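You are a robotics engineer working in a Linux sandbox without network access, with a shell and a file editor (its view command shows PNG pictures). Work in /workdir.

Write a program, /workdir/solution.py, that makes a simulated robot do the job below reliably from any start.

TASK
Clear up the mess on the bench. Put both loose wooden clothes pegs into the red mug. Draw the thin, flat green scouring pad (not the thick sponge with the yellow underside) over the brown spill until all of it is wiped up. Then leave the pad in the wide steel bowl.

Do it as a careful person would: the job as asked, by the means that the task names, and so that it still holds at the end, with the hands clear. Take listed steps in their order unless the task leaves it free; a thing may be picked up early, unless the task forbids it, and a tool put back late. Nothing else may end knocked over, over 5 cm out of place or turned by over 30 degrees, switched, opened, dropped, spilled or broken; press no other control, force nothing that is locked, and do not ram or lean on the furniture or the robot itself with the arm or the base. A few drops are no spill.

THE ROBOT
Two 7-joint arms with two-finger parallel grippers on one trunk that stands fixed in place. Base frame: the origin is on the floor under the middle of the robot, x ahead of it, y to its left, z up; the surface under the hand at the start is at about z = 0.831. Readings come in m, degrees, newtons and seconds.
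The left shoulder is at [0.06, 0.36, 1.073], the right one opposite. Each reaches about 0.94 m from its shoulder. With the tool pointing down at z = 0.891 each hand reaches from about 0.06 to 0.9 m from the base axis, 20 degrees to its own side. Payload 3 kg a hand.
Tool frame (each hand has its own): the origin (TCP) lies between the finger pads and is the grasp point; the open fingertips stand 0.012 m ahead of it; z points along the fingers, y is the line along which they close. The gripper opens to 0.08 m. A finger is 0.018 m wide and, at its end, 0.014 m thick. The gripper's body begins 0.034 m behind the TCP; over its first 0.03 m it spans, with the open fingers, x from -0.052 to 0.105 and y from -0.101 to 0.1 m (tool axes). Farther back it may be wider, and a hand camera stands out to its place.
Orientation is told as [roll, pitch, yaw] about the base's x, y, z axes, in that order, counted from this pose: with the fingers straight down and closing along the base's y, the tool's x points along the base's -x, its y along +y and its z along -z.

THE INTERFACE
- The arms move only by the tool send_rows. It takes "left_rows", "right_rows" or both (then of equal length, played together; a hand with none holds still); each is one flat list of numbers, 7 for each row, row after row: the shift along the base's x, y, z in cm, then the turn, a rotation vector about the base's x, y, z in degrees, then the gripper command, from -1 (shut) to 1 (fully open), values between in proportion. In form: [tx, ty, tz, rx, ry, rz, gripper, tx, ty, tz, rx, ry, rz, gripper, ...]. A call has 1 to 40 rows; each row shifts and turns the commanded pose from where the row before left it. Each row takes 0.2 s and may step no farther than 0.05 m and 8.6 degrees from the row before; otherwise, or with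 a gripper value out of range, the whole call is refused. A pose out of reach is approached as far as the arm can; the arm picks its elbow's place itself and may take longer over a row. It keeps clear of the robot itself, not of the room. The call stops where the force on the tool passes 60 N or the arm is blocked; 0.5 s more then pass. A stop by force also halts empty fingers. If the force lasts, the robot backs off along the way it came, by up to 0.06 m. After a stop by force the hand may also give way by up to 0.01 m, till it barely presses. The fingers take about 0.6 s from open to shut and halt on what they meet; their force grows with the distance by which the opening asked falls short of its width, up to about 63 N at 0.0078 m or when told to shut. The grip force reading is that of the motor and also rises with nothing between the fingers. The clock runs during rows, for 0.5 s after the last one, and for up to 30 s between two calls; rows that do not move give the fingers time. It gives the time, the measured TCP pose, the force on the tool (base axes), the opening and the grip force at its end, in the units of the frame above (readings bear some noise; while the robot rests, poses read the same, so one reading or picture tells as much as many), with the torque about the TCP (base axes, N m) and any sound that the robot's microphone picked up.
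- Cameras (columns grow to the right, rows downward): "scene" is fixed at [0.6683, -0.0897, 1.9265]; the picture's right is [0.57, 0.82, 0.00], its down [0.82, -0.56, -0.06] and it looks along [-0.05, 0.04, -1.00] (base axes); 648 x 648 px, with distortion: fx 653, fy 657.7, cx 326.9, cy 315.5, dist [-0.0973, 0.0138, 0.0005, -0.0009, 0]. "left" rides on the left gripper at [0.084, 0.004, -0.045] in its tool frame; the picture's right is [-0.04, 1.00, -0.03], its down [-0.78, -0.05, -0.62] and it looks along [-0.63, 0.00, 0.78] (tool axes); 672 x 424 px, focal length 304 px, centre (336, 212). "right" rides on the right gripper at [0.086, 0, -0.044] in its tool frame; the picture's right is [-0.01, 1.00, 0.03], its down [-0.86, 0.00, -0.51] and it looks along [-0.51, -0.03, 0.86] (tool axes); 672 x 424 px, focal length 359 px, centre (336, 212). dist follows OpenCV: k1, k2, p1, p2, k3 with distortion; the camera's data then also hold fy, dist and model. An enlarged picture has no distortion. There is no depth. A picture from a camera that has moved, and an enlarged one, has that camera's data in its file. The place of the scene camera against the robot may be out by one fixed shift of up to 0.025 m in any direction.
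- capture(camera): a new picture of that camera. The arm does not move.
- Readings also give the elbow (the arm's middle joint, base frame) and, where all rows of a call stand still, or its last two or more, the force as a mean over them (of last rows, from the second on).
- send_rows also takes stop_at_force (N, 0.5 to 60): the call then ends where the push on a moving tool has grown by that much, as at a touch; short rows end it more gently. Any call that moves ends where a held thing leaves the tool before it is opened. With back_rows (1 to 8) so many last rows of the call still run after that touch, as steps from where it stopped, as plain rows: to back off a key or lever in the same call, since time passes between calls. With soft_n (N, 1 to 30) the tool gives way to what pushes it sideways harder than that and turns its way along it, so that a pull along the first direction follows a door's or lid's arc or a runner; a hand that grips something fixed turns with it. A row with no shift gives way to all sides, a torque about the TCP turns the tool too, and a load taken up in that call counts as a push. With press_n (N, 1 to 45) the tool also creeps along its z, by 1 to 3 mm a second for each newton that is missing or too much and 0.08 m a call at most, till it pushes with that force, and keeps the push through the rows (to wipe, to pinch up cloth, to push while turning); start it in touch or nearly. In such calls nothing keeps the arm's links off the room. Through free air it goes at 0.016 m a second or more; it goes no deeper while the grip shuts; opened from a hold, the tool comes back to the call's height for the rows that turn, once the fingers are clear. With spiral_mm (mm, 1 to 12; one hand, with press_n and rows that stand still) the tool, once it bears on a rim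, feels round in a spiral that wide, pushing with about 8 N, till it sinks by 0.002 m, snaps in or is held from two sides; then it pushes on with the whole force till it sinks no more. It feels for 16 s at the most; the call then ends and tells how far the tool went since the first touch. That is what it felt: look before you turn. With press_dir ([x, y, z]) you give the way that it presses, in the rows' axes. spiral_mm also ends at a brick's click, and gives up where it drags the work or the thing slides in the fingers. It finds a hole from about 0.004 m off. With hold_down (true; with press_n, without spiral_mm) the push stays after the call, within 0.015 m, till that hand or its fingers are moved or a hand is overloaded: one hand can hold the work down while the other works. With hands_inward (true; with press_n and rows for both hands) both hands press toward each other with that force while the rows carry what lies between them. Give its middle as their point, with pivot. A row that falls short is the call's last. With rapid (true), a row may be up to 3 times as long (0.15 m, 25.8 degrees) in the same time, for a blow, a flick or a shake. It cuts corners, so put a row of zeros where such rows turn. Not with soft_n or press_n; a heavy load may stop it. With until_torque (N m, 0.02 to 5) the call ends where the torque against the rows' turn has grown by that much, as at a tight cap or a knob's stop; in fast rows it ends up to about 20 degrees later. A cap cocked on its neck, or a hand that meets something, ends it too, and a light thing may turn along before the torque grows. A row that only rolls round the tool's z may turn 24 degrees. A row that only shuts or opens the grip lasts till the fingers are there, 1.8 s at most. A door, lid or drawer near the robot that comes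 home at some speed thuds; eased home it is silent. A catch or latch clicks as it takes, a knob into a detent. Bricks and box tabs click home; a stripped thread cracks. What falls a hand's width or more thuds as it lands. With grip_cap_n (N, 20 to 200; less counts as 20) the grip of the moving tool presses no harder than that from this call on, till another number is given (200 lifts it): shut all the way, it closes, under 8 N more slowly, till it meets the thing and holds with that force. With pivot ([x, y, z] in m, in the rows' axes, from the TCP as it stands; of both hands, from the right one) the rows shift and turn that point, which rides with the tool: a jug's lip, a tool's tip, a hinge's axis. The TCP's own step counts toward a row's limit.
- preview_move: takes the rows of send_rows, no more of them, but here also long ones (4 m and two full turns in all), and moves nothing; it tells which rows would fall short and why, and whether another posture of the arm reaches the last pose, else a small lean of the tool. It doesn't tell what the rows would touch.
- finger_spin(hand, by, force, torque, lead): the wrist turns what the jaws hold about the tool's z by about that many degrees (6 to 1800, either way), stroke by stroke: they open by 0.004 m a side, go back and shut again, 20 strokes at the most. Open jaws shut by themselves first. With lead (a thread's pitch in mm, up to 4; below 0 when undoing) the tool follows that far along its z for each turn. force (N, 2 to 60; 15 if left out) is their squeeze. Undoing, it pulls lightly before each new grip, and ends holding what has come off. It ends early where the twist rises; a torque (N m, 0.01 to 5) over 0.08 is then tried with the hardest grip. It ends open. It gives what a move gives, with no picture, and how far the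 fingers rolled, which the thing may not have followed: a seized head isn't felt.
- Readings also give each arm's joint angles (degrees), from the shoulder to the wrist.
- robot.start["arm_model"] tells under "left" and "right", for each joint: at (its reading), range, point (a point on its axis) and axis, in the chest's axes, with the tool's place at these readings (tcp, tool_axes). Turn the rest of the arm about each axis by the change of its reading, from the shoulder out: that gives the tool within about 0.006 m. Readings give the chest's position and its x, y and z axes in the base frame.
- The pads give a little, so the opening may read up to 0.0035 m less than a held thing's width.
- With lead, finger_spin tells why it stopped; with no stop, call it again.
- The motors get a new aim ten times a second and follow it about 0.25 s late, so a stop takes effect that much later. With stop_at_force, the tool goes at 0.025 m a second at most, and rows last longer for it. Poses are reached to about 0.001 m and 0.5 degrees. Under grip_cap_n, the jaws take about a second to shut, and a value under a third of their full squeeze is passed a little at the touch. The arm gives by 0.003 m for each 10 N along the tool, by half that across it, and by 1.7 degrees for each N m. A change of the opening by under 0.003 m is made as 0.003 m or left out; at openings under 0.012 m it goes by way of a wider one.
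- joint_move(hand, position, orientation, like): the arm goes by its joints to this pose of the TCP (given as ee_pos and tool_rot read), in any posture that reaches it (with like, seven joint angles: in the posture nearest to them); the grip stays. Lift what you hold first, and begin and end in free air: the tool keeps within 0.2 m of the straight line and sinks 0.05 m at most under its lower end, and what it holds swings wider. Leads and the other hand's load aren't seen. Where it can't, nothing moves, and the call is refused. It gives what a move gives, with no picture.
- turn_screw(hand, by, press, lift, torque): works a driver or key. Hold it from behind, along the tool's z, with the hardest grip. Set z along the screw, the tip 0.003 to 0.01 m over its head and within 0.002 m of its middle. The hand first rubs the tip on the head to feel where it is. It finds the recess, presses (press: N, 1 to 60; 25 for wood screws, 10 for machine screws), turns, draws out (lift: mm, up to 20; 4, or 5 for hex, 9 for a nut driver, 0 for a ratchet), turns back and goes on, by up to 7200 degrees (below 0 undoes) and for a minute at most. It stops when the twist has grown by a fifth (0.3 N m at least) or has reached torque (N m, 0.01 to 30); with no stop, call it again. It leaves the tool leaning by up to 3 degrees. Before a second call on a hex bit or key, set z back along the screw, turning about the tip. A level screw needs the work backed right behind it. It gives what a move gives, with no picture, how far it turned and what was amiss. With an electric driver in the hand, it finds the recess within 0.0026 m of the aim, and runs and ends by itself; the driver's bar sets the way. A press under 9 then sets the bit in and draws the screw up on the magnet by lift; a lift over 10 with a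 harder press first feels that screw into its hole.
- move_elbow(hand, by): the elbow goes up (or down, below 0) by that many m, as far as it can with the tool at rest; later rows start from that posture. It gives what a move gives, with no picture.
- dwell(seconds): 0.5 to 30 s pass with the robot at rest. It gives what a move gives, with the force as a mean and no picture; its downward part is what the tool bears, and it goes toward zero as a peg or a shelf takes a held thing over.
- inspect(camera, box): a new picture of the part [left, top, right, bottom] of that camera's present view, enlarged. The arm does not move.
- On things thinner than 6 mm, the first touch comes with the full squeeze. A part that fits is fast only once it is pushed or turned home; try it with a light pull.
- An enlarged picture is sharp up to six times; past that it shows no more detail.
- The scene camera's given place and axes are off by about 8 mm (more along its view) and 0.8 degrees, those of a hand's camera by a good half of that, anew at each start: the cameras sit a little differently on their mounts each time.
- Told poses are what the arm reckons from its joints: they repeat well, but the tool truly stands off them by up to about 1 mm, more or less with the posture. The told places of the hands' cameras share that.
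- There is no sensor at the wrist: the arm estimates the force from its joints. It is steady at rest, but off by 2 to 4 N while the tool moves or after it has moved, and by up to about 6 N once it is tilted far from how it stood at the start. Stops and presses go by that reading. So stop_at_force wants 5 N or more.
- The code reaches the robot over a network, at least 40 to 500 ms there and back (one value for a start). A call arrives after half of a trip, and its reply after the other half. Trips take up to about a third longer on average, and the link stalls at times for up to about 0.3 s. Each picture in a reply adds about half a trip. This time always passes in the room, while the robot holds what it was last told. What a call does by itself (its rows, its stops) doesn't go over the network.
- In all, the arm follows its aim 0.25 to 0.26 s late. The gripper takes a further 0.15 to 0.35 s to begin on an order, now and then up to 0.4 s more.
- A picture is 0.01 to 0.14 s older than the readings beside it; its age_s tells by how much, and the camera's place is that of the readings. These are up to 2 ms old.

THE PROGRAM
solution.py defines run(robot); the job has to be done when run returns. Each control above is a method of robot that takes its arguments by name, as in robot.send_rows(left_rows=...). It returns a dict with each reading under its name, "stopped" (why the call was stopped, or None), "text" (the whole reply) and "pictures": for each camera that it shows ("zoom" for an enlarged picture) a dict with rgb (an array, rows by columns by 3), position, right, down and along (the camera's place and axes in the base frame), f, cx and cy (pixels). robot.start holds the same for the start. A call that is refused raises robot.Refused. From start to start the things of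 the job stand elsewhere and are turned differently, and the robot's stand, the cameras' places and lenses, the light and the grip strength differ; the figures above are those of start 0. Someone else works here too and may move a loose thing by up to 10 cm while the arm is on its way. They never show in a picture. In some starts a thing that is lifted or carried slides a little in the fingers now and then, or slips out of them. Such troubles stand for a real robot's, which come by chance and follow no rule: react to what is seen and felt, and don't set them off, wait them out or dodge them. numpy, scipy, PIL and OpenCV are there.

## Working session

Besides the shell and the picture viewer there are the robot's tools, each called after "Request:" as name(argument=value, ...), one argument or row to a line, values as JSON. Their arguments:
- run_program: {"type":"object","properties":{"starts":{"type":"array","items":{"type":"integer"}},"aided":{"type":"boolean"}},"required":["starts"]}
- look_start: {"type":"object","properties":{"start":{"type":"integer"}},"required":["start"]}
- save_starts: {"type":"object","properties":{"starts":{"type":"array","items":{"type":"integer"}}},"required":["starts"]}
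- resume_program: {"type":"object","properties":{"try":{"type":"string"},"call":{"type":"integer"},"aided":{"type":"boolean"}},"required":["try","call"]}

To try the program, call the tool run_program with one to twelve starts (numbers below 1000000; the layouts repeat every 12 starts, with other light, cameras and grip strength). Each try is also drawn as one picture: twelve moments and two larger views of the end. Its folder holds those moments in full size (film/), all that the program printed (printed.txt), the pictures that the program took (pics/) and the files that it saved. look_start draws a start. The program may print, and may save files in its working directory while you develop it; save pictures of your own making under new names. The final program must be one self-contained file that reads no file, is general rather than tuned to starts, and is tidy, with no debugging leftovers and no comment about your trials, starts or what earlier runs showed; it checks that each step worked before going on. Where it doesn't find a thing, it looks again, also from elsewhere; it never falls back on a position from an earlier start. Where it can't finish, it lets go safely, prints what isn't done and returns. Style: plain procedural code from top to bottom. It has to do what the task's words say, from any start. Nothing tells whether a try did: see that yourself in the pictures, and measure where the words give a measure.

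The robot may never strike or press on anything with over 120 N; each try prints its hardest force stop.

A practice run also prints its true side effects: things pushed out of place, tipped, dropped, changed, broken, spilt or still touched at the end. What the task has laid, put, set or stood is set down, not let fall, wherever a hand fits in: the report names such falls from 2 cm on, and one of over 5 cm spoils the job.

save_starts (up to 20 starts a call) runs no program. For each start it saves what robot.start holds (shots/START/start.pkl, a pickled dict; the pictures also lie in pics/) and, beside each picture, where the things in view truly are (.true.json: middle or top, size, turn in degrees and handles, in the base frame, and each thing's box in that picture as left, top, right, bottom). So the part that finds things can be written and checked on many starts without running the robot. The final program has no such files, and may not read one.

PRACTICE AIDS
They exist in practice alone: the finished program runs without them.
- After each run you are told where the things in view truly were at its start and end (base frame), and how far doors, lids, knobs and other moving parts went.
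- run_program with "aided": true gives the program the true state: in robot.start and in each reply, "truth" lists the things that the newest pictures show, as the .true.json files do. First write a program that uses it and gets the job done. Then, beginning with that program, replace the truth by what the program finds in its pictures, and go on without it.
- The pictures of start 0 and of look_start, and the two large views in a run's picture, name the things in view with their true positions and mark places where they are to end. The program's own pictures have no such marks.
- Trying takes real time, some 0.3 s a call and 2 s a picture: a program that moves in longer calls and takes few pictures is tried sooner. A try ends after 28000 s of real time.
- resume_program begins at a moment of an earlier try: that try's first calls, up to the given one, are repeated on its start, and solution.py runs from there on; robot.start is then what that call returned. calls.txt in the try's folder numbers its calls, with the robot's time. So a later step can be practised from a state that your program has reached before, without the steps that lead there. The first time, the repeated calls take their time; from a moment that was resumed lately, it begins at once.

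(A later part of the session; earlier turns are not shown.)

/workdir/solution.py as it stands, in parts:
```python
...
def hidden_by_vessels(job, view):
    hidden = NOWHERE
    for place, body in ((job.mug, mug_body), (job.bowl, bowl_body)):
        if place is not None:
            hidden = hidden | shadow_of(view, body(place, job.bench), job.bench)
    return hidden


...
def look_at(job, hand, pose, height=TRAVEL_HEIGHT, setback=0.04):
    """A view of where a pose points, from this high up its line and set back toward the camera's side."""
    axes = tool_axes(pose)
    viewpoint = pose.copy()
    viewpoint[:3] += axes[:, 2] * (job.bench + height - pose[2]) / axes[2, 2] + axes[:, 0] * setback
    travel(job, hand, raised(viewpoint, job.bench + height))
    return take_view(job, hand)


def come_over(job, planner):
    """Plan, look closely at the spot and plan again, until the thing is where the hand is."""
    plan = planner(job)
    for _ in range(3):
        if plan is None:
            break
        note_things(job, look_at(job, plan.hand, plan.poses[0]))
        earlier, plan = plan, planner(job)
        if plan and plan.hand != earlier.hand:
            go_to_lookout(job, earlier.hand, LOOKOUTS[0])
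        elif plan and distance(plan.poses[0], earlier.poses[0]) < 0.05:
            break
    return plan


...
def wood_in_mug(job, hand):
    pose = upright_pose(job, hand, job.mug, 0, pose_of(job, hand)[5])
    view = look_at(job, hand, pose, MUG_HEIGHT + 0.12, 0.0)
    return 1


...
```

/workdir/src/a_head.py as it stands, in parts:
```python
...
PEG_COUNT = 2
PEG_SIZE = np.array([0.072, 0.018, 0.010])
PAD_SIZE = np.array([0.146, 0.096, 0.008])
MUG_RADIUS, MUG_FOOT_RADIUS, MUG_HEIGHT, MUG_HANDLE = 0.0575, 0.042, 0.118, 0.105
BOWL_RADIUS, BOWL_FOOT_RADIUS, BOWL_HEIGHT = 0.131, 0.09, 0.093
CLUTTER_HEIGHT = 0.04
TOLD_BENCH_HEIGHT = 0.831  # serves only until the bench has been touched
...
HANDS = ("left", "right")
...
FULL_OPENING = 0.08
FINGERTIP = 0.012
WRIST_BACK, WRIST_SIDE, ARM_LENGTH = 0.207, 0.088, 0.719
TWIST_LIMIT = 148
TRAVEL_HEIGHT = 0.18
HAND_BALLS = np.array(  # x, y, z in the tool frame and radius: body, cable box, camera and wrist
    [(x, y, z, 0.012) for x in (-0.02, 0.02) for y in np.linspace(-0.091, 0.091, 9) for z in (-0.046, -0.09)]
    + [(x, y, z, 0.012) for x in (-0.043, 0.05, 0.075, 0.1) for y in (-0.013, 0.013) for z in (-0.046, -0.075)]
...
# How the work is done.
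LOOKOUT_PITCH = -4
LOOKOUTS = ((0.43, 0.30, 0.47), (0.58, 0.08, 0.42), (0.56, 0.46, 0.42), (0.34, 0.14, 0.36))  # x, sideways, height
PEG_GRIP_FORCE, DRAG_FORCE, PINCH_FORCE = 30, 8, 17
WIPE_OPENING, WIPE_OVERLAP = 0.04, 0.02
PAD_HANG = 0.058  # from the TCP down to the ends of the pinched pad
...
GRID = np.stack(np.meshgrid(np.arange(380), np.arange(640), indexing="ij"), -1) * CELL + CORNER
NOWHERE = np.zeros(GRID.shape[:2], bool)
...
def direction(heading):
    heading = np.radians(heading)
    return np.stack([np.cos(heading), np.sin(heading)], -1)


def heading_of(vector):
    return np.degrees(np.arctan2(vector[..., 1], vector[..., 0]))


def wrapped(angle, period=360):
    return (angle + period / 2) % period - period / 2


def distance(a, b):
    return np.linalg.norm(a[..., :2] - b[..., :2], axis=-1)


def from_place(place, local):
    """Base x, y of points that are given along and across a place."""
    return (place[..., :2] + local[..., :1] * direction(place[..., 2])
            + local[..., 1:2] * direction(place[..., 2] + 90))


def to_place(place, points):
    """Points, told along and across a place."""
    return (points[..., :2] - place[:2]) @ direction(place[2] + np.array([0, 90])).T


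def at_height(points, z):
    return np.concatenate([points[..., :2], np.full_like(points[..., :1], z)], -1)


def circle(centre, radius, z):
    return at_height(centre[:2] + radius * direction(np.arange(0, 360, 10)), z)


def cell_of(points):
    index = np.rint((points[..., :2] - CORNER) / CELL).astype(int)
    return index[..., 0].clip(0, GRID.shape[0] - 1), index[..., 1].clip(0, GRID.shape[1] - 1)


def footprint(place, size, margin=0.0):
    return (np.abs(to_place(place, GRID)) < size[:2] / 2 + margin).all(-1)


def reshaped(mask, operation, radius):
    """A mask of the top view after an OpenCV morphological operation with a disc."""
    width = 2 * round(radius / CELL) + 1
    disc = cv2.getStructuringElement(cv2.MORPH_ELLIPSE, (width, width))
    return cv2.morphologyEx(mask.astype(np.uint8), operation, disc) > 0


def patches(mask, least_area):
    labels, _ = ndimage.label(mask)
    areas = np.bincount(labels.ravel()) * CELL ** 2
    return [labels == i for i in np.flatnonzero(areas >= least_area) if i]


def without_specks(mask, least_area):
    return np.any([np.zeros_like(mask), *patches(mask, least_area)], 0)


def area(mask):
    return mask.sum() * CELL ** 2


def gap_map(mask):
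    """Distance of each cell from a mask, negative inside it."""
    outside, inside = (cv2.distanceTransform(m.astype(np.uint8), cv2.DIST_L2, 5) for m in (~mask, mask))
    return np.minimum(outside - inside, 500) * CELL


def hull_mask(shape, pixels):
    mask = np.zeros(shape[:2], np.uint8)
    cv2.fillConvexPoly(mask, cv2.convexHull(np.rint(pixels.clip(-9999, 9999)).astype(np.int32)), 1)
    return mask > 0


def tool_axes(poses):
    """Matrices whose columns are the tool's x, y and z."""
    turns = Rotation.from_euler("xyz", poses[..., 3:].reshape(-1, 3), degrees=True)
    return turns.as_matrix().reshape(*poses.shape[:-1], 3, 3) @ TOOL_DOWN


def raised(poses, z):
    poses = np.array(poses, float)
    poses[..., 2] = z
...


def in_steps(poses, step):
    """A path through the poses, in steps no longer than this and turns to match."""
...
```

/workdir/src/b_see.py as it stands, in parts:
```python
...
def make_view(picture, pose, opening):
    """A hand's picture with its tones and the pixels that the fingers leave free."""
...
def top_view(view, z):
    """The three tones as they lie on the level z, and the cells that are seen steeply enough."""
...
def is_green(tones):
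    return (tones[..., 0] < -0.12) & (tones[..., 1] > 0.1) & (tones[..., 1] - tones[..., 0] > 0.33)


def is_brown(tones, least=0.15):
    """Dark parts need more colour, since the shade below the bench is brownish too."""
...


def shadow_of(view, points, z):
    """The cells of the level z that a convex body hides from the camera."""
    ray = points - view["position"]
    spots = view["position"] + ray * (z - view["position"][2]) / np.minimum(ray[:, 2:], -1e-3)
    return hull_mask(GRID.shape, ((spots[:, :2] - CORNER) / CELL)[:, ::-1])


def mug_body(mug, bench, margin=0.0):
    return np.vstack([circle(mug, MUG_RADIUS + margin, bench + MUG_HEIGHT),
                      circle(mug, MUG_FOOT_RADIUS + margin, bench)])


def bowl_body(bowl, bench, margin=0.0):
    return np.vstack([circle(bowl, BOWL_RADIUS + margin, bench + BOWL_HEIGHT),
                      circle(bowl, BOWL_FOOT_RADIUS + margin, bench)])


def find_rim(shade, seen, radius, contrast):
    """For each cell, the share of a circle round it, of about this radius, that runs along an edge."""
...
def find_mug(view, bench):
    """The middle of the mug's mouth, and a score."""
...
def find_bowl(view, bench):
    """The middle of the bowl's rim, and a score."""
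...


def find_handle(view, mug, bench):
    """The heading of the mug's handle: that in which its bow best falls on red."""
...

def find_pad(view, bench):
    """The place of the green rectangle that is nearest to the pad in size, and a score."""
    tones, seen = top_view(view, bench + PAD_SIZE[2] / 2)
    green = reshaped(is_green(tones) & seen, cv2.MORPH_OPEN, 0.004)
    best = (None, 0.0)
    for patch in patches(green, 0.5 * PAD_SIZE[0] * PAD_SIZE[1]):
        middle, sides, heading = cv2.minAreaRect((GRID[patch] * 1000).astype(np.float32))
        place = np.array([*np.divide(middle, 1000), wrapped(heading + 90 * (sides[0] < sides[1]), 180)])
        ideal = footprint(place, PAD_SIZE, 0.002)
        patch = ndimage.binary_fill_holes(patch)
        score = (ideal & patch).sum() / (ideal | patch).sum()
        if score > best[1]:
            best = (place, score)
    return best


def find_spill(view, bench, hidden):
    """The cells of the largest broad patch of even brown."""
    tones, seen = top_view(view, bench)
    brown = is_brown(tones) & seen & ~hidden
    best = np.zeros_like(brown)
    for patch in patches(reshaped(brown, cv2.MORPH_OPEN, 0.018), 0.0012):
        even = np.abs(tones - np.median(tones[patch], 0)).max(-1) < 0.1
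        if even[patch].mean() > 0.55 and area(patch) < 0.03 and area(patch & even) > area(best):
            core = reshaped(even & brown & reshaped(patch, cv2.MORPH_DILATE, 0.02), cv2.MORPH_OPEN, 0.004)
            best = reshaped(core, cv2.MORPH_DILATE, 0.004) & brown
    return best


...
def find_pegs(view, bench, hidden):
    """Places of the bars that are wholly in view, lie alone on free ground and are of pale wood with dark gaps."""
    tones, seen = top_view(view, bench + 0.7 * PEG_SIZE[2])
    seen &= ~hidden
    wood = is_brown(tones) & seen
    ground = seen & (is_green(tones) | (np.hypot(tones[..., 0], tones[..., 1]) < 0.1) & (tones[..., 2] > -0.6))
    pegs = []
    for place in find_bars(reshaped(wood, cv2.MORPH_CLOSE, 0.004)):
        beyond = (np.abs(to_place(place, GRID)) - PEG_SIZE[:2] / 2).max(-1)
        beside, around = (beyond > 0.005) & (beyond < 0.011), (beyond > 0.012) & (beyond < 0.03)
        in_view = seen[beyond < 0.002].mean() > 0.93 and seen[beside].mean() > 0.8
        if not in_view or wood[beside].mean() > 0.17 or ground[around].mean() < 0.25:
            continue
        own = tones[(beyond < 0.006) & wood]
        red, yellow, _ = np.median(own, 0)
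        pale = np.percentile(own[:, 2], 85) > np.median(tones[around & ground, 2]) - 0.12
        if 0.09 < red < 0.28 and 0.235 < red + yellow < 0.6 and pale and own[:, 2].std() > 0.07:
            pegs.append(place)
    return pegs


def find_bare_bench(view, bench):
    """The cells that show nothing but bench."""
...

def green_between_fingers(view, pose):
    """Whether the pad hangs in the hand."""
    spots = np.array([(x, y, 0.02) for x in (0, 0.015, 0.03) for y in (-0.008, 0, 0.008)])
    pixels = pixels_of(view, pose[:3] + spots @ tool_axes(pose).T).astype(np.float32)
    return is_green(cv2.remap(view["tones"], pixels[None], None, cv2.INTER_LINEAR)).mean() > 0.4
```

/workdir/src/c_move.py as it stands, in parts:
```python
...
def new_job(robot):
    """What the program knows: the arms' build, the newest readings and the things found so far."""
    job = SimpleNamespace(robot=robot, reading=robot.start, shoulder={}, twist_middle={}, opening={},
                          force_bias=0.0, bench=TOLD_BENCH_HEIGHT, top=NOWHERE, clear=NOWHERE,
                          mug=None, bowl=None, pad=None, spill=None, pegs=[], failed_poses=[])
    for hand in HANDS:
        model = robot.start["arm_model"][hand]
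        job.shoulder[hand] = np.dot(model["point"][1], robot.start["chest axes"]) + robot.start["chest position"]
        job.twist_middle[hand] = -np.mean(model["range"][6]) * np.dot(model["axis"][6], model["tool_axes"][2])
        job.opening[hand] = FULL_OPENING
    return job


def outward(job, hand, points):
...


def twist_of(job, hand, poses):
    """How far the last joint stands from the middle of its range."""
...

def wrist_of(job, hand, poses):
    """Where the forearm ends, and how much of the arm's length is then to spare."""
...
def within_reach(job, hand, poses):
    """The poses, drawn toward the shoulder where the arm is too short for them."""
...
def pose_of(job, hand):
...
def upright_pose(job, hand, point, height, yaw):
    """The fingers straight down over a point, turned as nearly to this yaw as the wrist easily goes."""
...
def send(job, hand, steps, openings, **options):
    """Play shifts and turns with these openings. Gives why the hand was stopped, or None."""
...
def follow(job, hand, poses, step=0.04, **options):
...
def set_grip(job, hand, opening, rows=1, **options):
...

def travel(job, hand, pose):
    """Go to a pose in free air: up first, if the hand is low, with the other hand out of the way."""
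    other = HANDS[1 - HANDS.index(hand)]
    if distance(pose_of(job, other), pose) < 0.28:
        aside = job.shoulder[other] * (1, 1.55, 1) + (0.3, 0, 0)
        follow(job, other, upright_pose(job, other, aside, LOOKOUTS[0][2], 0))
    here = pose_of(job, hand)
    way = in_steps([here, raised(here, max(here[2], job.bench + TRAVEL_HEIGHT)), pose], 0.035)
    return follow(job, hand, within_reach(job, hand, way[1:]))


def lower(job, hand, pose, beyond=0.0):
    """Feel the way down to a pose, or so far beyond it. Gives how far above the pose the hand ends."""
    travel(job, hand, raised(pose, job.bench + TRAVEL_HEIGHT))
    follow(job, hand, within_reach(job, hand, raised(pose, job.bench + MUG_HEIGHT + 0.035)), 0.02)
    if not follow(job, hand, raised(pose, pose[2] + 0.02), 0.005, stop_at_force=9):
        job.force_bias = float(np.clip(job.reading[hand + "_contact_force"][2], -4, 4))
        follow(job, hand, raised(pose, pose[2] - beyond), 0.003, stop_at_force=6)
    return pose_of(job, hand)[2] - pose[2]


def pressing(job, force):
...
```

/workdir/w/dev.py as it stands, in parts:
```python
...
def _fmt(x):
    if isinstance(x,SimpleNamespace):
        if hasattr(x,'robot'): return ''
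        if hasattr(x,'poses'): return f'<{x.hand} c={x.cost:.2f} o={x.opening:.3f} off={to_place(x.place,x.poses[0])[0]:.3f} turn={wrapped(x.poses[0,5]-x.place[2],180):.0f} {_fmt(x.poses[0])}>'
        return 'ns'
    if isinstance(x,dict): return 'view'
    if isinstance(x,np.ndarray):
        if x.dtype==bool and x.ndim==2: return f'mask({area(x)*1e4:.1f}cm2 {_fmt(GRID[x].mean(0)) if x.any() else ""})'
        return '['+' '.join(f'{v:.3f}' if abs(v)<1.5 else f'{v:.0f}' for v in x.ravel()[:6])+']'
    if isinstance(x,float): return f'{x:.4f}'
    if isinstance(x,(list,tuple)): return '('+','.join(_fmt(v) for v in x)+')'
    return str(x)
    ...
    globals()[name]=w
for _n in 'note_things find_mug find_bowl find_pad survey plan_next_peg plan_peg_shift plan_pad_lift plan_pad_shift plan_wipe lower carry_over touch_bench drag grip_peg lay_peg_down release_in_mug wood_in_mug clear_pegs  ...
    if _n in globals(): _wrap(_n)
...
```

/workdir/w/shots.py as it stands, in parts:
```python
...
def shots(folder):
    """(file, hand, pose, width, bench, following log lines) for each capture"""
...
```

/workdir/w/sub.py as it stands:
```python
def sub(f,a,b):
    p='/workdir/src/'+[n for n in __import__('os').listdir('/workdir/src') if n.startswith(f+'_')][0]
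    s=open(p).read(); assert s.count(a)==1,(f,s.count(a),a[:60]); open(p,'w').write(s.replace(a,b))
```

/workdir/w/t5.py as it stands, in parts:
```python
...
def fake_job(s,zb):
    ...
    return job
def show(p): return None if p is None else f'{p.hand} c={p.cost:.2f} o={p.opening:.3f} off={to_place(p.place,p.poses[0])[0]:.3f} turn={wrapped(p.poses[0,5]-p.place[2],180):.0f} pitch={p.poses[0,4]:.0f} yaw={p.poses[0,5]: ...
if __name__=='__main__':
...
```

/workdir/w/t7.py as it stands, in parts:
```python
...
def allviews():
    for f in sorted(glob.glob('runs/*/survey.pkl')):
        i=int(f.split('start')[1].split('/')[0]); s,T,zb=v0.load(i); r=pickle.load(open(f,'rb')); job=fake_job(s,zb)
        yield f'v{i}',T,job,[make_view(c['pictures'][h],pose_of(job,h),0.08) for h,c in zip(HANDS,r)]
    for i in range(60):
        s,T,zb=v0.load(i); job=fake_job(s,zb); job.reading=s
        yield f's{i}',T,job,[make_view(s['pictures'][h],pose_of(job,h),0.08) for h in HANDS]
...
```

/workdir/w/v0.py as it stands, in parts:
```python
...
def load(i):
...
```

View /workdir/w/a.png

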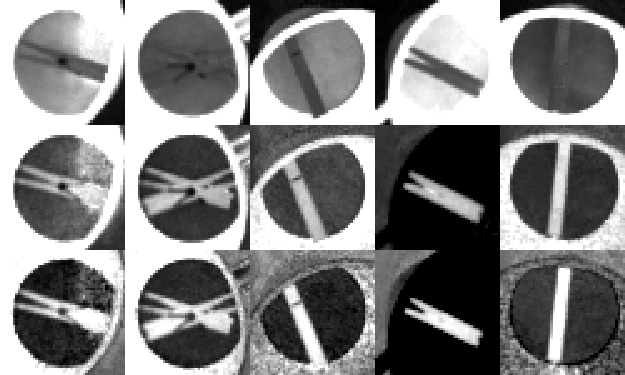

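```bash
cd /workdir && grep -h -B1 "carry_over(right bowl" runs/009_*/log.txt | grep find_bowl | sed 's/.*,//' | tr '\n' ' '; python - <<'E'
import sys,re,glob; sys.path.insert(0,'w')
from sub import sub
sub('a','''MUG_RADIUS, MUG_FOOT_RADIUS, MUG_HEIGHT, MUG_HANDLE = 0.0575, 0.042, 0.118, 0.105
BOWL_RADIUS, BOWL_FOOT_RADIUS, BOWL_HEIGHT = 0.131, 0.09, 0.093
''','''MUG = SimpleNamespace(name="mug", height=0.118, radius=0.0575, wall=0.054, foot=0.042, handle=0.105)
BOWL = SimpleNamespace(name="bowl", height=0.093, radius=0.131, wall=0.121, foot=0.09, handle=0.0)
''')
sub('a','''LOOKOUT_PITCH = -4
LOOKOUTS = ((0.43, 0.30, 0.47), (0.58, 0.08, 0.42), (0.56, 0.46, 0.42), (0.34, 0.14, 0.36))  # x, sideways, height
PEG_GRIP_FORCE, DRAG_FORCE, PINCH_FORCE = 30, 8, 17
''','''LOOKOUTS = np.array([  # poses of the left hand, z counted from the bench; the right hand's are their mirror
    (0.43, 0.30, 0.47, 0, -4, 0), (0.56, 0.08, 0.40, 0, 0, 0), (0.76, 0.26, 0.35, 0, 4, -170),
    (0.54, 0.48, 0.40, 0, 0, -20), (0.36, 0.14, 0.34, 0, 0, 0)])
PEG_GRIP_FORCE, WALL_GRIP_FORCE, DRAG_FORCE, PINCH_FORCE = 50, 20, 8, 17
''')
sub('b','''def mug_body(mug, bench, margin=0.0):
    return np.vstack([circle(mug, MUG_RADIUS + margin, bench + MUG_HEIGHT),
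                      circle(mug, MUG_FOOT_RADIUS + margin, bench)])


def bowl_body(bowl, bench, margin=0.0):
    return np.vstack([circle(bowl, BOWL_RADIUS + margin, bench + BOWL_HEIGHT),
                      circle(bowl, BOWL_FOOT_RADIUS + margin, bench)])


''','')
sub('b','''def shadow_of(view, points, z):
    """The cells of the level z that a convex body hides from the camera."""
    ray = points - view["position"]
    spots = view["position"] + ray * (z - view["position"][2])''','''def hidden_by(view, bench, vessel, place):
    """The cells of the bench that a vessel hides from the camera."""
    ray = np.vstack([circle(place, vessel.radius, bench + vessel.height),
                     circle(place, vessel.foot, bench)]) - view["position"]
    spots = view["position"] + ray * (bench - view["position"][2])''')
sub('b','''    return (tones[..., 0] < -0.12) & (tones[..., 1] > 0.1) & (tones[..., 1] - tones[..., 0] > 0.33)''','''    green, yellow = -tones[..., 0], tones[..., 1]
    return (green + yellow > 0.2) & (yellow > 0.25 * green) & (green > 0.4 * yellow)''')
sub('b','def find_pad(view, bench):','def find_pad(view, bench, hidden):')
sub('b','''    green = reshaped(is_green(tones) & seen, cv2.MORPH_OPEN, 0.004)
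''','''    seen &= ~hidden
    green = reshaped(is_green(tones) & seen, cv2.MORPH_OPEN, 0.004)
''')
sub('b','''        score = (ideal & patch).sum() / (ideal | patch).sum()
''','''        score = ((ideal & patch).sum() + 0.4 * (ideal & ~seen).sum()) / (ideal | patch).sum()
''')
sub('b','''"""The cells of the largest broad patch of even brown."""''','''"""The cells of the largest roundish patch of even brown."""''')
sub('b','''cv2.MORPH_OPEN, 0.018), 0.0012):
        even = np.abs(tones - np.median(tones[patch], 0)).max(-1) < 0.1
        if even[patch].mean() > 0.55 and area(patch) < 0.03 and area(patch & even) > area(best):''','''cv2.MORPH_OPEN, 0.022), 0.002):
        even = np.abs(tones - np.median(tones[patch], 0)).max(-1) < 0.1
        narrow, wide = np.sqrt(np.linalg.eigvalsh(np.cov(GRID[patch].T)))
        if even[patch].mean() > 0.6 and wide < 1.7 * narrow and area(best) < area(patch & even) < 0.03:''')
sub('b','''def green_between_fingers''','''def wood_in_mug(view, bench, mug):
    """The area of wood that shows on the mug's floor."""
    tones, seen = top_view(view, bench + PEG_SIZE[2])
    wood = (tones[..., 1] - 0.3 * tones[..., 0] > 0.05) & (tones[..., 0] > 0.05) & (tones[..., 0] < 0.55)
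    return area(without_specks(wood & seen & (distance(GRID, mug) < MUG.foot), 0.0001))


def green_between_fingers''')
sub('c','''top=NOWHERE, clear=NOWHERE,
                          mug=None, bowl=None, pad=None, spill=None, pegs=[], failed_poses=[])''','''top=NOWHERE, clear=NOWHERE, span=np.inf,
                          mug=None, bowl=None, pad=None, spill=NOWHERE, pegs=[], homes={}, failures=[])''')
s=open('src/c_move.py').read(); i=s.index('def travel'); j=s.index('def lower')
s=s[:i]+'''def fly(job, hand, pose):
    """Go to a pose in free air; a hand that is low goes straight up first."""
    here = pose_of(job, hand)
    way = in_steps([here, raised(here, max(here[2], job.bench + TRAVEL_HEIGHT)), pose], 0.035)
    follow(job, hand, within_reach(job, hand, way[1:]))


def go_to_lookout(job, hand, lookout):
    side = np.sign(job.shoulder[hand][1])
    pose = lookout * (1, side, 1, side, 1, side) + (0, 0, job.bench, 0, 0, 0)
    if np.linalg.norm(pose_of(job, hand)[:3] - pose[:3]) > 0.02:
        fly(job, hand, pose)


def travel(job, hand, pose):
    """Fly to a pose, with the other hand out of the way."""
    other = HANDS[1 - HANDS.index(hand)]
    if pose_of(job, other)[2] < job.bench + 0.42:
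        go_to_lookout(job, other, LOOKOUTS[0])
    if distance(pose_of(job, other), pose) < 0.28:
        go_to_lookout(job, other, LOOKOUTS[0] + (-0.07, 0.25, 0, 0, 0, 0))
    fly(job, hand, pose)


def withdraw(job):
    for hand in sorted(HANDS, key=lambda hand: pose_of(job, hand)[2]):
        go_to_lookout(job, hand, LOOKOUTS[0])


'''+s[j:]
open('src/c_move.py','w').write(s)
for f in glob.glob('src/[abc]_*.py'):
    s=open(f).read()
    for a,b in(('_RADIUS','.radius'),('_HEIGHT','.height'),('_HANDLE','.handle')):
        s=s.replace('MUG'+a,'MUG'+b).replace('BOWL'+a,'BOWL'+b)
    open(f,'w').write(s)
E
cat > src/d_look.py <<'E'
# ---------------------------------------------------------------- looking round

def take_view(job, hand):
    picture = job.robot.capture(camera=hand)["pictures"][hand]
    return make_view(picture, pose_of(job, hand), job.reading[hand + "_width"])


def note_vessels(job, view):
    """Take the places of mug and bowl from a view. Gives those that it shows."""
    found = []
    middle, score = find_mug(view, job.bench)
    if score > 0.45:
        stayed = job.mug is not None and distance(job.mug, middle) < 0.02
        job.mug = np.array([*middle, job.mug[2] if stayed else find_handle(view, middle, job.bench)])
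        found.append(MUG)
    middle, score = find_bowl(view, job.bench)
    if score > 0.52:
        job.bowl = np.array([*middle, 0])
        found.append(BOWL)
    return found


def note_things(job, view):
    """Bring what is known of the bench up to date; a nearer view overrules a farther one."""
    note_vessels(job, view)
    hidden = shade = NOWHERE
    for vessel, place in ((MUG, job.mug), (BOWL, job.bowl)):
        if place is not None:
            hidden = hidden | hidden_by(view, job.bench, vessel, place)
            shade = shade | (distance(GRID, place) < vessel.radius + 0.03)
    tones, seen = top_view(view, job.bench)
    span = np.linalg.norm(at_height(GRID, job.bench) - view["position"], axis=-1)
    span[~reshaped(seen & ~hidden, cv2.MORPH_ERODE, 0.01)] = np.inf
    nearer = span < np.maximum(job.span, 0.33)
    job.span = np.minimum(job.span, span)

    bare = find_bare_bench(view, job.bench) & ~hidden
    for patch in patches(bare, 0.025):
        if np.median(tones[patch, 2]) > -0.35:
            job.top = hull_mask(GRID.shape, np.argwhere(job.top | patch)[:, ::-1])
    off_bench = gap_map(job.top)
    hidden = hidden | (off_bench > 0.05)

    pad, score = find_pad(view, job.bench, hidden)
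    if score > 0.82:
        bare = bare | footprint(pad, PAD_SIZE, 0.012)
        if job.pad is None or nearer[cell_of(pad)]:
            job.pad = pad
    elif job.pad is not None and (bare & nearer)[footprint(job.pad, PAD_SIZE)].mean() > 0.3:
        job.pad = None

    spill = find_spill(view, job.bench, hidden | ~job.top)
    if not job.spill.any() or (spill & job.spill).any() and nearer[spill].all():
        job.spill = spill

    pegs = [peg for peg in find_pegs(view, job.bench, hidden | spill) if off_bench[cell_of(peg)] < 0.012
            and distance(peg, job.shoulder[nearest_hand(job, peg)]) < ARM_LENGTH + WRIST_BACK + 0.05]
    kept = [old for old in job.pegs if not nearer[footprint(old, PEG_SIZE)].all()
            and not any(is_same_peg(old, peg) and nearer[cell_of(peg)] for peg in pegs)]
    job.pegs = kept + [peg for peg in pegs if not any(is_same_peg(old, peg) for old in kept)]
    job.clear = np.any([job.clear, bare, shade, reshaped(spill, cv2.MORPH_DILATE, 0.01),
                        *(footprint(peg, PEG_SIZE, 0.012) for peg in pegs)], 0)


def is_same_peg(a, b):
    return distance(a, b) < 0.04 and abs(wrapped(a[2] - b[2], 180)) < 20


def nearest_hand(job, point):
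    return min(HANDS, key=lambda hand: distance(point, job.shoulder[hand]))


def survey(job, wanted=(), least=1):
    """Look the bench over afresh, from one lookout after another, until all that is wanted is found."""
    job.mug, job.bowl, job.pad, job.pegs, job.clear, job.span = None, None, None, [], NOWHERE, np.inf
    withdraw(job)
    for count, lookout in enumerate(LOOKOUTS, 1):
        for hand in HANDS:
            go_to_lookout(job, hand, lookout)
            note_things(job, take_view(job, hand))
            go_to_lookout(job, hand, LOOKOUTS[0])
        if count >= least and all(np.any(getattr(job, name)) for name in ("mug", "bowl", *wanted)):
            return True
    return False


def look_along(job, hand, pose, height=TRAVEL_HEIGHT, setback=0.04):
    """A view of where a pose points, from this high up its line and set back toward the camera's side."""
    axes = tool_axes(pose)
    viewpoint = pose.copy()
    viewpoint[:3] += axes[:, 2] * (job.bench + height - pose[2]) / axes[2, 2] + axes[:, 0] * setback
    travel(job, hand, raised(viewpoint, job.bench + height))
    return take_view(job, hand)


def look_closely(job, point):
    hand = nearest_hand(job, point)
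    pose = upright_pose(job, hand, point, 0, outward(job, hand, point))
    pose[4] = -5
    return look_along(job, hand, pose, 0.22, 0.05)


def come_over(job, planner):
    """Plan, look closely at the spot and plan again, until the thing is where the hand is."""
    plan = planner(job)
    for _ in range(3):
        if plan is None:
            break
        spot = np.array([*plan.place[:2], *plan.poses[0, 2:]])
        note_things(job, look_along(job, plan.hand, spot, max(TRAVEL_HEIGHT, spot[2] - job.bench + 0.13)))
        earlier, plan = plan, planner(job)
        if plan and plan.hand == earlier.hand and distance(plan.place, earlier.place) < 0.03:
            break
    return plan


def look_into(job, hand, vessel, setback):
    """Bring the hand over a vessel and make sure of where that stands. Gives the view, or None."""
    for rise in (0, 0.1):
        pose = upright_pose(job, hand, getattr(job, vessel.name), 0, pose_of(job, hand)[5])
        view = look_along(job, hand, pose, vessel.height + 0.07 + 0.7 * vessel.radius + rise, setback + rise)
        if vessel in note_vessels(job, view):
            return view
        if job.reading["stopped"]:
            break
    return None


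E
cat > src/e_plan.py <<'E'
# ---------------------------------------------------------------- choosing how to take hold

def obstacles(job, moved=None):
    """Gap maps of what is on the bench, but for the thing that is to be moved."""
    along, across = np.moveaxis(to_place(job.mug, GRID), -1, 0)
    to_handle = np.hypot(along - along.clip(0, MUG.handle - 0.009), across) - 0.009
    to_mug = np.minimum(distance(GRID, job.mug) - MUG.radius, to_handle)
    things = [(peg, PEG_SIZE) for peg in job.pegs] + [(job.pad, PAD_SIZE)]
    flat = [footprint(place, size) for place, size in things if place is not None and place is not moved]
    return SimpleNamespace(mug=gap_map(NOWHERE) if moved is job.mug else to_mug,
                           bowl=gap_map(NOWHERE) if moved is job.bowl else distance(GRID, job.bowl) - BOWL.radius,
                           clutter=gap_map(reshaped(job.top & ~job.clear, cv2.MORPH_OPEN, 0.008)),
                           flat=gap_map(np.any([NOWHERE, *flat], 0)), spill=gap_map(job.spill),
                           edge=gap_map(~job.top))


def shortfall(room, wanted):
    """A cost: 0 with the wanted room, 1 with none, and up to 4 for an overlap."""
    return np.clip(1 - room / wanted, 0, 2) ** 2


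def crowding(job, hand, gaps, poses, openings):
    """For each run of poses, a cost for how near hand and forearm come to anything."""
    fingers = np.tile(FINGER_BALLS, (len(poses), 1, 1))
    fingers[..., 1] += np.sign(fingers[..., 1]) * openings[:, None] / 2
    balls = np.concatenate([fingers, np.tile(HAND_BALLS, (len(poses), 1, 1))], 1)
    points = poses[:, :, None, :3] + np.einsum("cnij,cbj->cnbi", tool_axes(poses), balls[..., :3])
    wrist = wrist_of(job, hand, poses)[0][:, :, None]
    forearm = wrist + (job.shoulder[hand] - wrist) * np.linspace(0, 0.3, 5)[:, None]
    points = np.concatenate([points, forearm], 2)
    radii = np.concatenate([balls[0, :, 3], np.full(5, 0.06)])
    cells, heights = cell_of(points), points[..., 2] - job.bench
    mug, bowl, clutter, flat, spill = (
        (np.maximum(gap[cells], heights - top) - radii).min((1, 2))
        for gap, top in ((gaps.mug, MUG.height), (gaps.bowl, BOWL.height), (gaps.clutter, CLUTTER_HEIGHT),
                         (gaps.flat, PEG_SIZE[2]), (gaps.spill, 0.002)))
    tall = np.minimum(mug, bowl)
    return (np.where(tall < 0.007, np.inf, 5 * shortfall(tall, 0.035)) + 2 * shortfall(clutter, 0.02)
            + 2 * shortfall(flat, 0.008) + 0.5 * shortfall(spill, 0.006))


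def best_plan(job, kind, gaps, routes, holds, height, route_costs=0.0, hand_costs=(0.0, 0.0)):
    """The cheapest hand, route and hold that the arm reaches and that keep clear, or None.

    A route is a run of places that the thing passes. A hold is: shift along the thing,
    yaw against it, pitch, opening and cost. The fingertips are this high above the bench.
    """
    if not len(routes):
        return None
    along, turn, pitch, opening, hold_costs = np.array(holds, float).T
    routes = np.array(routes, float)[:, None]
    poses = np.zeros((len(routes), len(holds), routes.shape[2], 6))
    poses[..., :2] = routes[..., :2] + along[:, None, None] * direction(routes[..., 2])
    poses[..., 2] = job.bench + height + (np.abs(direction(pitch)) @ (FINGERTIP, 0.007))[:, None]
    poses[..., 4] = pitch[:, None]
    poses[..., 5] = routes[..., 2] + turn[:, None]
    poses = poses.reshape(-1, *poses.shape[2:])
    openings = np.tile(opening, len(routes))
    best = SimpleNamespace(cost=np.inf)
    for hand, hand_cost in zip(HANDS, hand_costs):
        twist = twist_of(job, hand, poses[:, :1])
        poses[..., 5] += wrapped(twist) - twist
        spare = wrist_of(job, hand, poses)[1].min(1)
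        costs = (np.add.outer(np.broadcast_to(route_costs, len(routes)), hold_costs).ravel() + hand_cost
                 + 1.5 * shortfall(spare, 0.03) + np.abs(poses[:, 0, 5] - pose_of(job, hand)[5]) / 250)
        for failed in job.failures:
            if failed.kind == kind and distance(failed.place, routes[0, 0, 0]) < 0.02:
                costs += 1.5 + 2 * (np.abs(poses[:, 0] - failed.poses[0]) < (0.007, 0.007, 1, 1, 12, 14)).all(1)
        costs[(spare < 0.005) | (np.abs(twist_of(job, hand, poses)).max(1) > TWIST_LIMIT)] = np.inf
        for batch in np.array_split(np.argsort(costs), len(costs) // 200 + 1):
            if costs[batch[0]] >= best.cost:
                break
            totals = costs[batch] + crowding(job, hand, gaps, poses[batch], openings[batch])
            i = batch[totals.argmin()]
            if totals.min() < best.cost:
                best = SimpleNamespace(kind=kind, cost=totals.min(), hand=hand, poses=poses[i].copy(),
                                       opening=openings[i], place=routes[0, 0, 0])
    return best if best.cost < np.inf else None


def cheapest(plans):
    return min(filter(None, plans), key=lambda plan: plan.cost, default=None)


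def reaches(job, hand, vessel):
    return wrist_of(job, hand, upright_pose(job, hand, getattr(job, vessel.name), vessel.height, 0))[1] > 0.015


def roomy_spot(job, gaps, radius):
    """A free spot of the bench that both hands reach, well away from mug and bowl."""
    farther = np.max([distance(GRID, job.shoulder[hand]) for hand in HANDS], 0)
    low = np.min([gaps.clutter, gaps.flat, gaps.spill, gaps.edge], 0)
    cost = (shortfall(np.minimum(gaps.mug, gaps.bowl), 0.2) + 3 * shortfall(low, radius + 0.03)
            + shortfall(ARM_LENGTH + WRIST_SIDE - farther, 0.06))
    return GRID.reshape(-1, 2)[cost.argmin()]


def outline_of(size):
    return np.array(list(product(np.linspace(-0.5, 0.5, 7), np.linspace(-0.5, 0.5, 5)))) * size[:2]


def route_cost(gaps, route, outline, dry=True):
    """A cost for turning a thing on this route and for what its outline comes near."""
    cells = cell_of(from_place(route[1:, None], outline))
    room = np.min([gaps.mug[cells] + 0.01, gaps.bowl[cells] + 0.02, gaps.clutter[cells], gaps.flat[cells],
                   gaps.edge[cells] + 0.005, *[gaps.spill[cells]] * dry], (0, 2))
    cost = shortfall(room, 0.015)
    return cost.max() + 2 * cost.mean() + (np.ptp(route[:, 2]) / 90) ** 2


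def short_routes(place):
    return [np.linspace(place, place + (*length * direction(heading), 0), 4)
            for length, heading in product((0.04, 0.08, 0.12), range(0, 360, 30))]


def plan_peg_grip(job, gaps, peg):
    holds = []
    for along, skew, flip, pitch in product((0, -0.009, 0.009, -0.018, 0.018), range(-36, 37, 9), (0, 180),
                                            (0, -9, -17, 9, 18, 26, 32, 37)):
        opening = (0.046 + 0.018 * abs(np.sin(np.radians(skew)))) / np.cos(np.radians(skew))
        cost = 1.5 * (along / 0.018) ** 2 + 2 * (skew / 36) ** 2 + 1.5 * (pitch / 34) ** 2
        holds += [(along, skew + flip, pitch, opening, cost), (along, skew + flip, pitch, opening - 0.01, cost + 0.7)]
    on_pad = job.pad is not None and footprint(job.pad, PAD_SIZE)[cell_of(peg)]
    return best_plan(job, "grip", gaps, [[peg]], holds, PAD_SIZE[2] * on_pad,
                     hand_costs=[0 if reaches(job, hand, MUG) else 3 for hand in HANDS])


def plan_pinch(job, gaps, pad):
    holds = [(0, turn, 0, FULL_OPENING, 0) for turn in (-90, 90)]
    return best_plan(job, "grip", gaps, [[pad]], holds, PAD_SIZE[2],
                     hand_costs=[0 if reaches(job, hand, BOWL) else np.inf for hand in HANDS])


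def plan_drag(job, place, size, opening, plan_grip):
    """Drag a flat thing under the fingertips to a place nearby where it can be gripped."""
    gaps = obstacles(job, place)
    routes, costs = [], []
    for route in short_routes(place):
        grip = gaps.edge[cell_of(route[-1])] > size[0] / 2 and plan_grip(job, gaps, route[-1])
        if grip:
            routes.append(route)
            costs.append(3.5 + grip.cost + route_cost(gaps, route, outline_of(size)) + 5 * distance(place, route[-1]))
    holds = [(share * size[0], turn, pitch, opening, 12 * share ** 2 + (pitch / 34) ** 2) for share, turn, pitch
             in product((0, -0.15, 0.15, -0.28, 0.28), range(0, 360, 15), (0, -9, -17, 14, 26, 36))]
    return best_plan(job, "drag", gaps, routes, holds, size[2], costs)


def plan_slide(job, vessel, routes, costs):
    """Take a vessel by its wall, away from the handle, and slide it along the cheapest of these routes."""
    place = getattr(job, vessel.name)
    gaps = obstacles(job, place)
    outline = np.vstack([(vessel.foot + 0.005) * direction(np.arange(0, 360, 15)), (0.8 * vessel.handle, 0)])
    costs = [cost + route_cost(gaps, route, outline) for route, cost in zip(routes, costs)]
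    for route in routes:
        way = heading_of(route[-1] - place)
        route[:, 2] = way + 180 * (vessel is MUG and abs(wrapped(way - place[2])) < 60)
    holds = [(vessel.wall, turn, 0, 0.046, 0) for turn in (-90, 90)]
    return best_plan(job, vessel.name, gaps, routes, holds, vessel.height - 0.02, costs)


def plan_room(job, peg):
    """Slide the vessel that stands too near a peg aside."""
    vessel = min((MUG, BOWL), key=lambda vessel: distance(peg, getattr(job, vessel.name)) - vessel.radius)
    place = getattr(job, vessel.name)
    routes, costs = [], []
    for route in short_routes(place):
        after = SimpleNamespace(**{**vars(job), vessel.name: route[-1]})
        gaps = obstacles(after, peg)
        grip = gaps.edge[cell_of(route[-1])] > vessel.radius + 0.01 and plan_peg_grip(after, gaps, peg)
        if grip:
            routes.append(route)
            costs.append(3.5 + grip.cost + 10 * distance(place, route[-1]))
    return plan_slide(job, vessel, routes, costs)


def plan_next_peg(job):
    """The easiest grip on a peg, or a move that makes way for one."""
    grip = cheapest(plan_peg_grip(job, obstacles(job, peg), peg) for peg in job.pegs)
    if grip and grip.cost < 4.5:
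        return grip
    return cheapest([grip, *(plan_drag(job, peg, PEG_SIZE, 0.0, plan_peg_grip) for peg in job.pegs),
                     *(plan_room(job, peg) for peg in job.pegs)])


def plan_pad_lift(job):
    """A pinch of the pad, or a move that makes way for one."""
    if job.pad is None:
        return None
    pinch = plan_pinch(job, obstacles(job, job.pad), job.pad)
    if pinch and pinch.cost < 3.5:
        return pinch
    return cheapest([pinch, plan_drag(job, job.pad, PAD_SIZE, WIPE_OPENING, plan_pinch)])


def wiping_route(job, heading, park):
    """The pad's places: out to the spill, twice round so that it passes over all of it, and off again."""
    frame = np.array([*park, heading])
    spill = to_place(frame, GRID[job.spill])
    away = np.where(spill.mean(0) < 0, -1, 1)
    cover = PAD_SIZE[:2] / 2 - WIPE_OVERLAP
    far = (spill * away).max(0) - cover
    near = np.minimum((spill * away).min(0) + cover, far - 0.04)
    corners = np.array([near, (far[0], near[1]), far, (near[0], far[1])]) * away
    loop = at_height(from_place(frame, corners), heading)
    return np.vstack([np.linspace(job.pad, loop[0], 4)[:-1], loop, loop, np.linspace(loop[0], frame, 3)])


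def plan_wipe(job):
    if job.pad is None:
        return None
    gaps = obstacles(job, job.pad)
    park = roomy_spot(job, gaps, PAD_SIZE[0] / 2)
    routes = [wiping_route(job, job.pad[2] + turn, park) for turn in range(-90, 91, 15)]
    costs = [route_cost(gaps, route, outline_of(PAD_SIZE), dry=False) for route in routes]
    holds = [(along, turn, pitch, WIPE_OPENING, (along / 0.035) ** 2 + 2 * (pitch / 34) ** 2) for along, turn, pitch
             in product((0, -0.02, 0.02, -0.035, 0.035, -0.05, 0.05), range(0, 360, 15), (0, -9, -17, 17, 30))
             if abs(along) + 0.035 * abs(np.sin(np.radians(turn))) < PAD_SIZE[0] / 2 - 0.012]
    return best_plan(job, "drag", gaps, routes, holds, PAD_SIZE[2], costs)


E
cat > src/f_job.py <<'E'
# ---------------------------------------------------------------- handling things

def set_fingers_down(job, plan, beyond=0.01):
    """Go down as planned. Tells whether the fingers came to the height expected."""
    job.opening[plan.hand] = plan.opening
    if abs(lower(job, plan.hand, plan.poses[0], beyond)) < 0.004:
        return True
    job.failures.append(plan)
    return False


def drag(job, plan):
    """Press the fingertips on a flat thing and draw it along its route."""
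    if set_fingers_down(job, plan):
        set_grip(job, plan.hand, plan.opening, rows=2, **pressing(job, DRAG_FORCE))
        follow(job, plan.hand, raised(plan.poses[1:], pose_of(job, plan.hand)[2]), 0.015, **pressing(job, DRAG_FORCE))


def slide(job, plan):
    """Take a vessel by its wall and slide it slowly along its route."""
    if set_fingers_down(job, plan, beyond=0):
        set_grip(job, plan.hand, 0.0, grip_cap_n=WALL_GRIP_FORCE)
        if follow(job, plan.hand, plan.poses[1:], 0.005, stop_at_force=20):
            job.failures.append(plan)
        set_grip(job, plan.hand, plan.opening)


def holds_peg(job, hand):
    return job.opening[hand] == 0 and 0.004 < job.reading[hand + "_width"] < 0.024


def grip_peg(job, plan):
    if not set_fingers_down(job, plan):
        return False
    here = pose_of(job, plan.hand)
    follow(job, plan.hand, raised(here, here[2] + 0.0015))
    set_grip(job, plan.hand, 0.0, grip_cap_n=PEG_GRIP_FORCE)
    if holds_peg(job, plan.hand):
        return True
    set_grip(job, plan.hand, plan.opening)
    job.failures.append(plan)
    return False


def lay_peg_down(job, plan):
    """Lay the held peg where either hand can take it afresh."""
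    gaps = obstacles(job)
    spot = np.array([*roomy_spot(job, gaps, PEG_SIZE[0] / 2), 0])
    holds = [(0, turn, plan.poses[0, 4], 0.04, 0) for turn in range(0, 360, 15)]
    down = best_plan(job, "lay", gaps, [[spot]], holds, 0,
                     hand_costs=[0 if hand == plan.hand else np.inf for hand in HANDS])
    lower(job, plan.hand, (down or plan).poses[0], beyond=0.01)
    set_grip(job, plan.hand, 0.04)


def release_in_mug(job, plan):
    """Lower the held peg into the mug as far as the hand goes, and let go. Tells whether that was done."""
    hand = plan.hand
    if not look_into(job, hand, MUG, 0.01) or not holds_peg(job, hand):
        return False
    pose = upright_pose(job, hand, job.mug, MUG.height - 0.028, pose_of(job, hand)[5])
    overhang = to_place(plan.poses[0, [0, 1, 5]], plan.place)[0]
    pose[:2] -= 0.7 * overhang * direction(pose[5])
    if lower(job, hand, pose) > 0.012 or not holds_peg(job, hand):
        return False
    set_grip(job, hand, 0.028)
    return True


def pinch_pad(job, plan):
    """Pinch the pad up into a fold. Tells whether it hangs in the fingers."""
    hand = plan.hand
    if not set_fingers_down(job, plan):
        return False
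    set_grip(job, hand, FULL_OPENING, rows=3, grip_cap_n=200, **pressing(job, PINCH_FORCE))
    set_grip(job, hand, 0.0, rows=4, **pressing(job, PINCH_FORCE))
    follow(job, hand, raised(plan.poses[0], job.bench + PAD_HANG + 0.01), 0.02)
    if job.reading[hand + "_width"] > 0.0012 and green_between_fingers(take_view(job, hand), pose_of(job, hand)):
        return True
    let_pad_unfold(job, hand)
    job.failures.append(plan)
    return False


def let_pad_unfold(job, hand):
    job.opening[hand] = FULL_OPENING
    send(job, hand, np.zeros((8, 6)), np.linspace(0.012, FULL_OPENING, 8))


def pad_is_in_bowl(job, hand):
    view = look_into(job, hand, BOWL, 0.07)
    if not view or green_between_fingers(view, pose_of(job, hand)):
        return False
    tones, seen = top_view(view, job.bench + BOWL.height / 2)
    return area(is_green(tones) & seen & (distance(GRID, job.bowl) < BOWL.wall)) > 0.6 * PAD_SIZE[0] * PAD_SIZE[1]


def rest_of_spill(job, stain):
    """Look closely at where the spill was. Gives the cells that aren't seen to be clean."""
    tones, seen = top_view(look_closely(job, GRID[stain].mean(0)), job.bench)
    brown = without_specks(is_brown(tones, 0.1) & seen & (gap_map(stain) < 0.025), 0.00002)
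    return brown | without_specks(stain & (is_green(tones) | ~seen), 0.0001)


# ---------------------------------------------------------------- the steps of the job

def touch_bench(job):
    """Find the bench's height by touching a free spot."""
    for _ in range(3):
        if not survey(job):
            break
        gaps = obstacles(job)
        spot = np.array([*roomy_spot(job, gaps, 0.03), 0])
        plan = best_plan(job, "touch", gaps, [[spot]], [(0, turn, 0, 0.02, 0) for turn in range(0, 360, 30)], 0)
        if plan:
            job.opening[plan.hand] = plan.opening
            above = lower(job, plan.hand, plan.poses[0], beyond=0.04)
            if job.reading["stopped"] and above < 0.03:
                job.bench += above
                return True
            job.failures.append(plan)
    return False


def put_vessels_back(job):
    for vessel in (MUG, BOWL):
        home = job.homes.get(vessel.name)
        for _ in range(2):
            if home is None or not survey(job) or distance(home, getattr(job, vessel.name)) < 0.025:
                break
            plan = come_over(job, lambda job: plan_slide(job, vessel, [np.linspace(getattr(job, vessel.name), home, 4)], [0]))
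            if plan:
                slide(job, plan)


def clear_pegs(job):
    """Put the pegs into the mug. Tells whether they are all there."""
    in_mug, wood, lookouts = 0, 0.0, 1
    for _ in range(14):
        if not survey(job, ["pegs"] if in_mug < PEG_COUNT else [], lookouts):
            break
        plan = come_over(job, plan_next_peg)
        if plan is None:
            for peg in job.pegs:
                note_things(job, look_closely(job, peg))
            plan = come_over(job, plan_next_peg)
        if plan is None:
            if in_mug >= PEG_COUNT or lookouts == len(LOOKOUTS):
                break
            lookouts = len(LOOKOUTS)
            continue
        lookouts = 1
        if plan.kind == "drag":
            drag(job, plan)
        elif plan.kind != "grip":
            job.homes.setdefault(plan.kind, getattr(job, plan.kind))
            slide(job, plan)
        elif grip_peg(job, plan):
            direct = reaches(job, plan.hand, MUG)
            released = direct and release_in_mug(job, plan)
            if holds_peg(job, plan.hand):
                lay_peg_down(job, plan)
            elif direct:
                view = look_into(job, plan.hand, MUG, -0.008)
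                before, wood = wood, wood_in_mug(view, job.bench, job.mug) if view else wood
                in_mug += wood > 0.0003 + (0 if released else before)
    cleared = in_mug >= PEG_COUNT and not job.pegs
    put_vessels_back(job)
    return cleared


def wipe_spill(job):
    """Draw the pad over the spill until no brown is left. Tells whether it is gone."""
    if not survey(job, ["spill", "pad"]):
        return False
    note_things(job, look_closely(job, GRID[job.spill].mean(0)))
    stain = job.spill
    for _ in range(6):
        plan = come_over(job, plan_wipe)
        if plan:
            drag(job, plan)
            job.spill = rest_of_spill(job, stain)
        if not job.spill.any() or not survey(job, ["pad"]):
            break
    return not job.spill.any()


def stow_pad(job):
    """Leave the pad in the bowl. Tells whether it lies there."""
    for _ in range(8):
        if not survey(job, ["pad"]):
            break
        plan = come_over(job, plan_pad_lift)
        if plan and plan.kind == "drag":
            drag(job, plan)
        elif plan and pinch_pad(job, plan):
            hand = plan.hand
            target = job.bowl if look_into(job, hand, BOWL, 0.06) else plan.place
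            lower(job, hand, upright_pose(job, hand, target, PAD_HANG + 0.003, pose_of(job, hand)[5]))
            let_pad_unfold(job, hand)
            if pad_is_in_bowl(job, hand):
                return True
    return False


def run(robot):
    job = new_job(robot)
    open_steps = {"the pegs are not both in the mug": clear_pegs,
                  "the spill is not wiped up": wipe_spill,
                  "the pad is not in the bowl": stow_pad}
    if touch_bench(job):
        for lack, step in list(open_steps.items()):
            if step(job):
                del open_steps[lack]
    withdraw(job)
    print("Not done: " + "; ".join(open_steps) if open_steps else "Done.")
E
python - <<'E'
import sys; sys.path.insert(0,'/workdir/w')
from sub import sub
sub('a','''HAND_BALLS = np.array(  # x, y, z in the tool frame and radius: body, cable box, camera and wrist
''','''# Balls (x, y, z in the tool frame, radius) that fill the shut fingers, and the body, camera and wrist.
FINGER_BALLS = np.array([(0, side * y, z, radius) for side in (-1, 1)
                         for y, z, radius in ((0.007, 0.001, 0.011), (0.012, -0.022, 0.015))])
HAND_BALLS = np.array(
''')
s=open('/workdir/w/dev.py').read()
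s=s.replace("f'<{x.hand} c","f'<{x.kind} {x.hand} c").replace('carry_over','look_into slide rest_of_spill green_between_fingers').replace("        return 'ns'","        return getattr(x,'name','ns')")
open('/workdir/w/dev.py','w').write(s)
s=open('/workdir/w/t5.py').read()
s=s.replace("f'{p.hand} c","f'{p.kind} {p.hand} c").replace("def show(p)","def hidden_by_vessels(job,v): return np.any([NOWHERE]+[hidden_by(v,job.bench,a,b) for a,b in((MUG,job.mug),(BOWL,job.bowl)) if b is not None],0)\ndef show(p)")
open('/workdir/w/t5.py','w').write(s)
E
cat > w/t10.py <<'E'
import sys; sys.path.insert(0,'w')
from t5 import *
from shots import *
for i,k in((4,7),(11,7),(5,6),(5,15),(0,7)):
    S=shots(f'runs/009_start{i}')[k:k+2]; job=fake_job(v0.load(i)[0],S[0]['bench'])
    for s in S: note_things(job,make_view(picture(s['file']),s['pose'],s['width']))
    t=time.time(); p=plan_next_peg(job); print(i,[s['hand'] for s in S],job.pegs,show(p),p and p.poses[-1,:2]-p.poses[0,:2],round(time.time()-t,1))
    t=time.time(); print('   ',show(plan_wipe(job)),show(plan_pad_lift(job)),round(time.time()-t,1))
E
python w/t10.py; python w/t7.py | grep -v "handle\|spill" 
```

```text
0.7010007) 0.69567263) 0.7652216) 0.66317403) Traceback (most recent call last):
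  File "/workdir/w/t10.py", line 6, in <module>
    for s in S: note_things(job,make_view(picture(s['file']),s['pose'],s['width']))
                ~~~~~~~~~~~^^^^^^^^^^^^^^^^^^^^^^^^^^^^^^^^^^^^^^^^^^^^^^^^^^^^^^^^
  File "<string>", line 519, in note_things
  File "<string>", line 508, in note_vessels
  File "<string>", line 260, in find_handle
NameError: name 'mug_body' is not defined
Traceback (most recent call last):
  File "/workdir/w/t7.py", line 14, in <module>
    job.pegs=[]; note_things(job,v)
                 ~~~~~~~~~~~^^^^^^^
  File "<string>", line 519, in note_things
  File "<string>", line 508, in note_vessels
  File "<string>", line 260, in find_handle
NameError: name 'mug_body' is not defined
```

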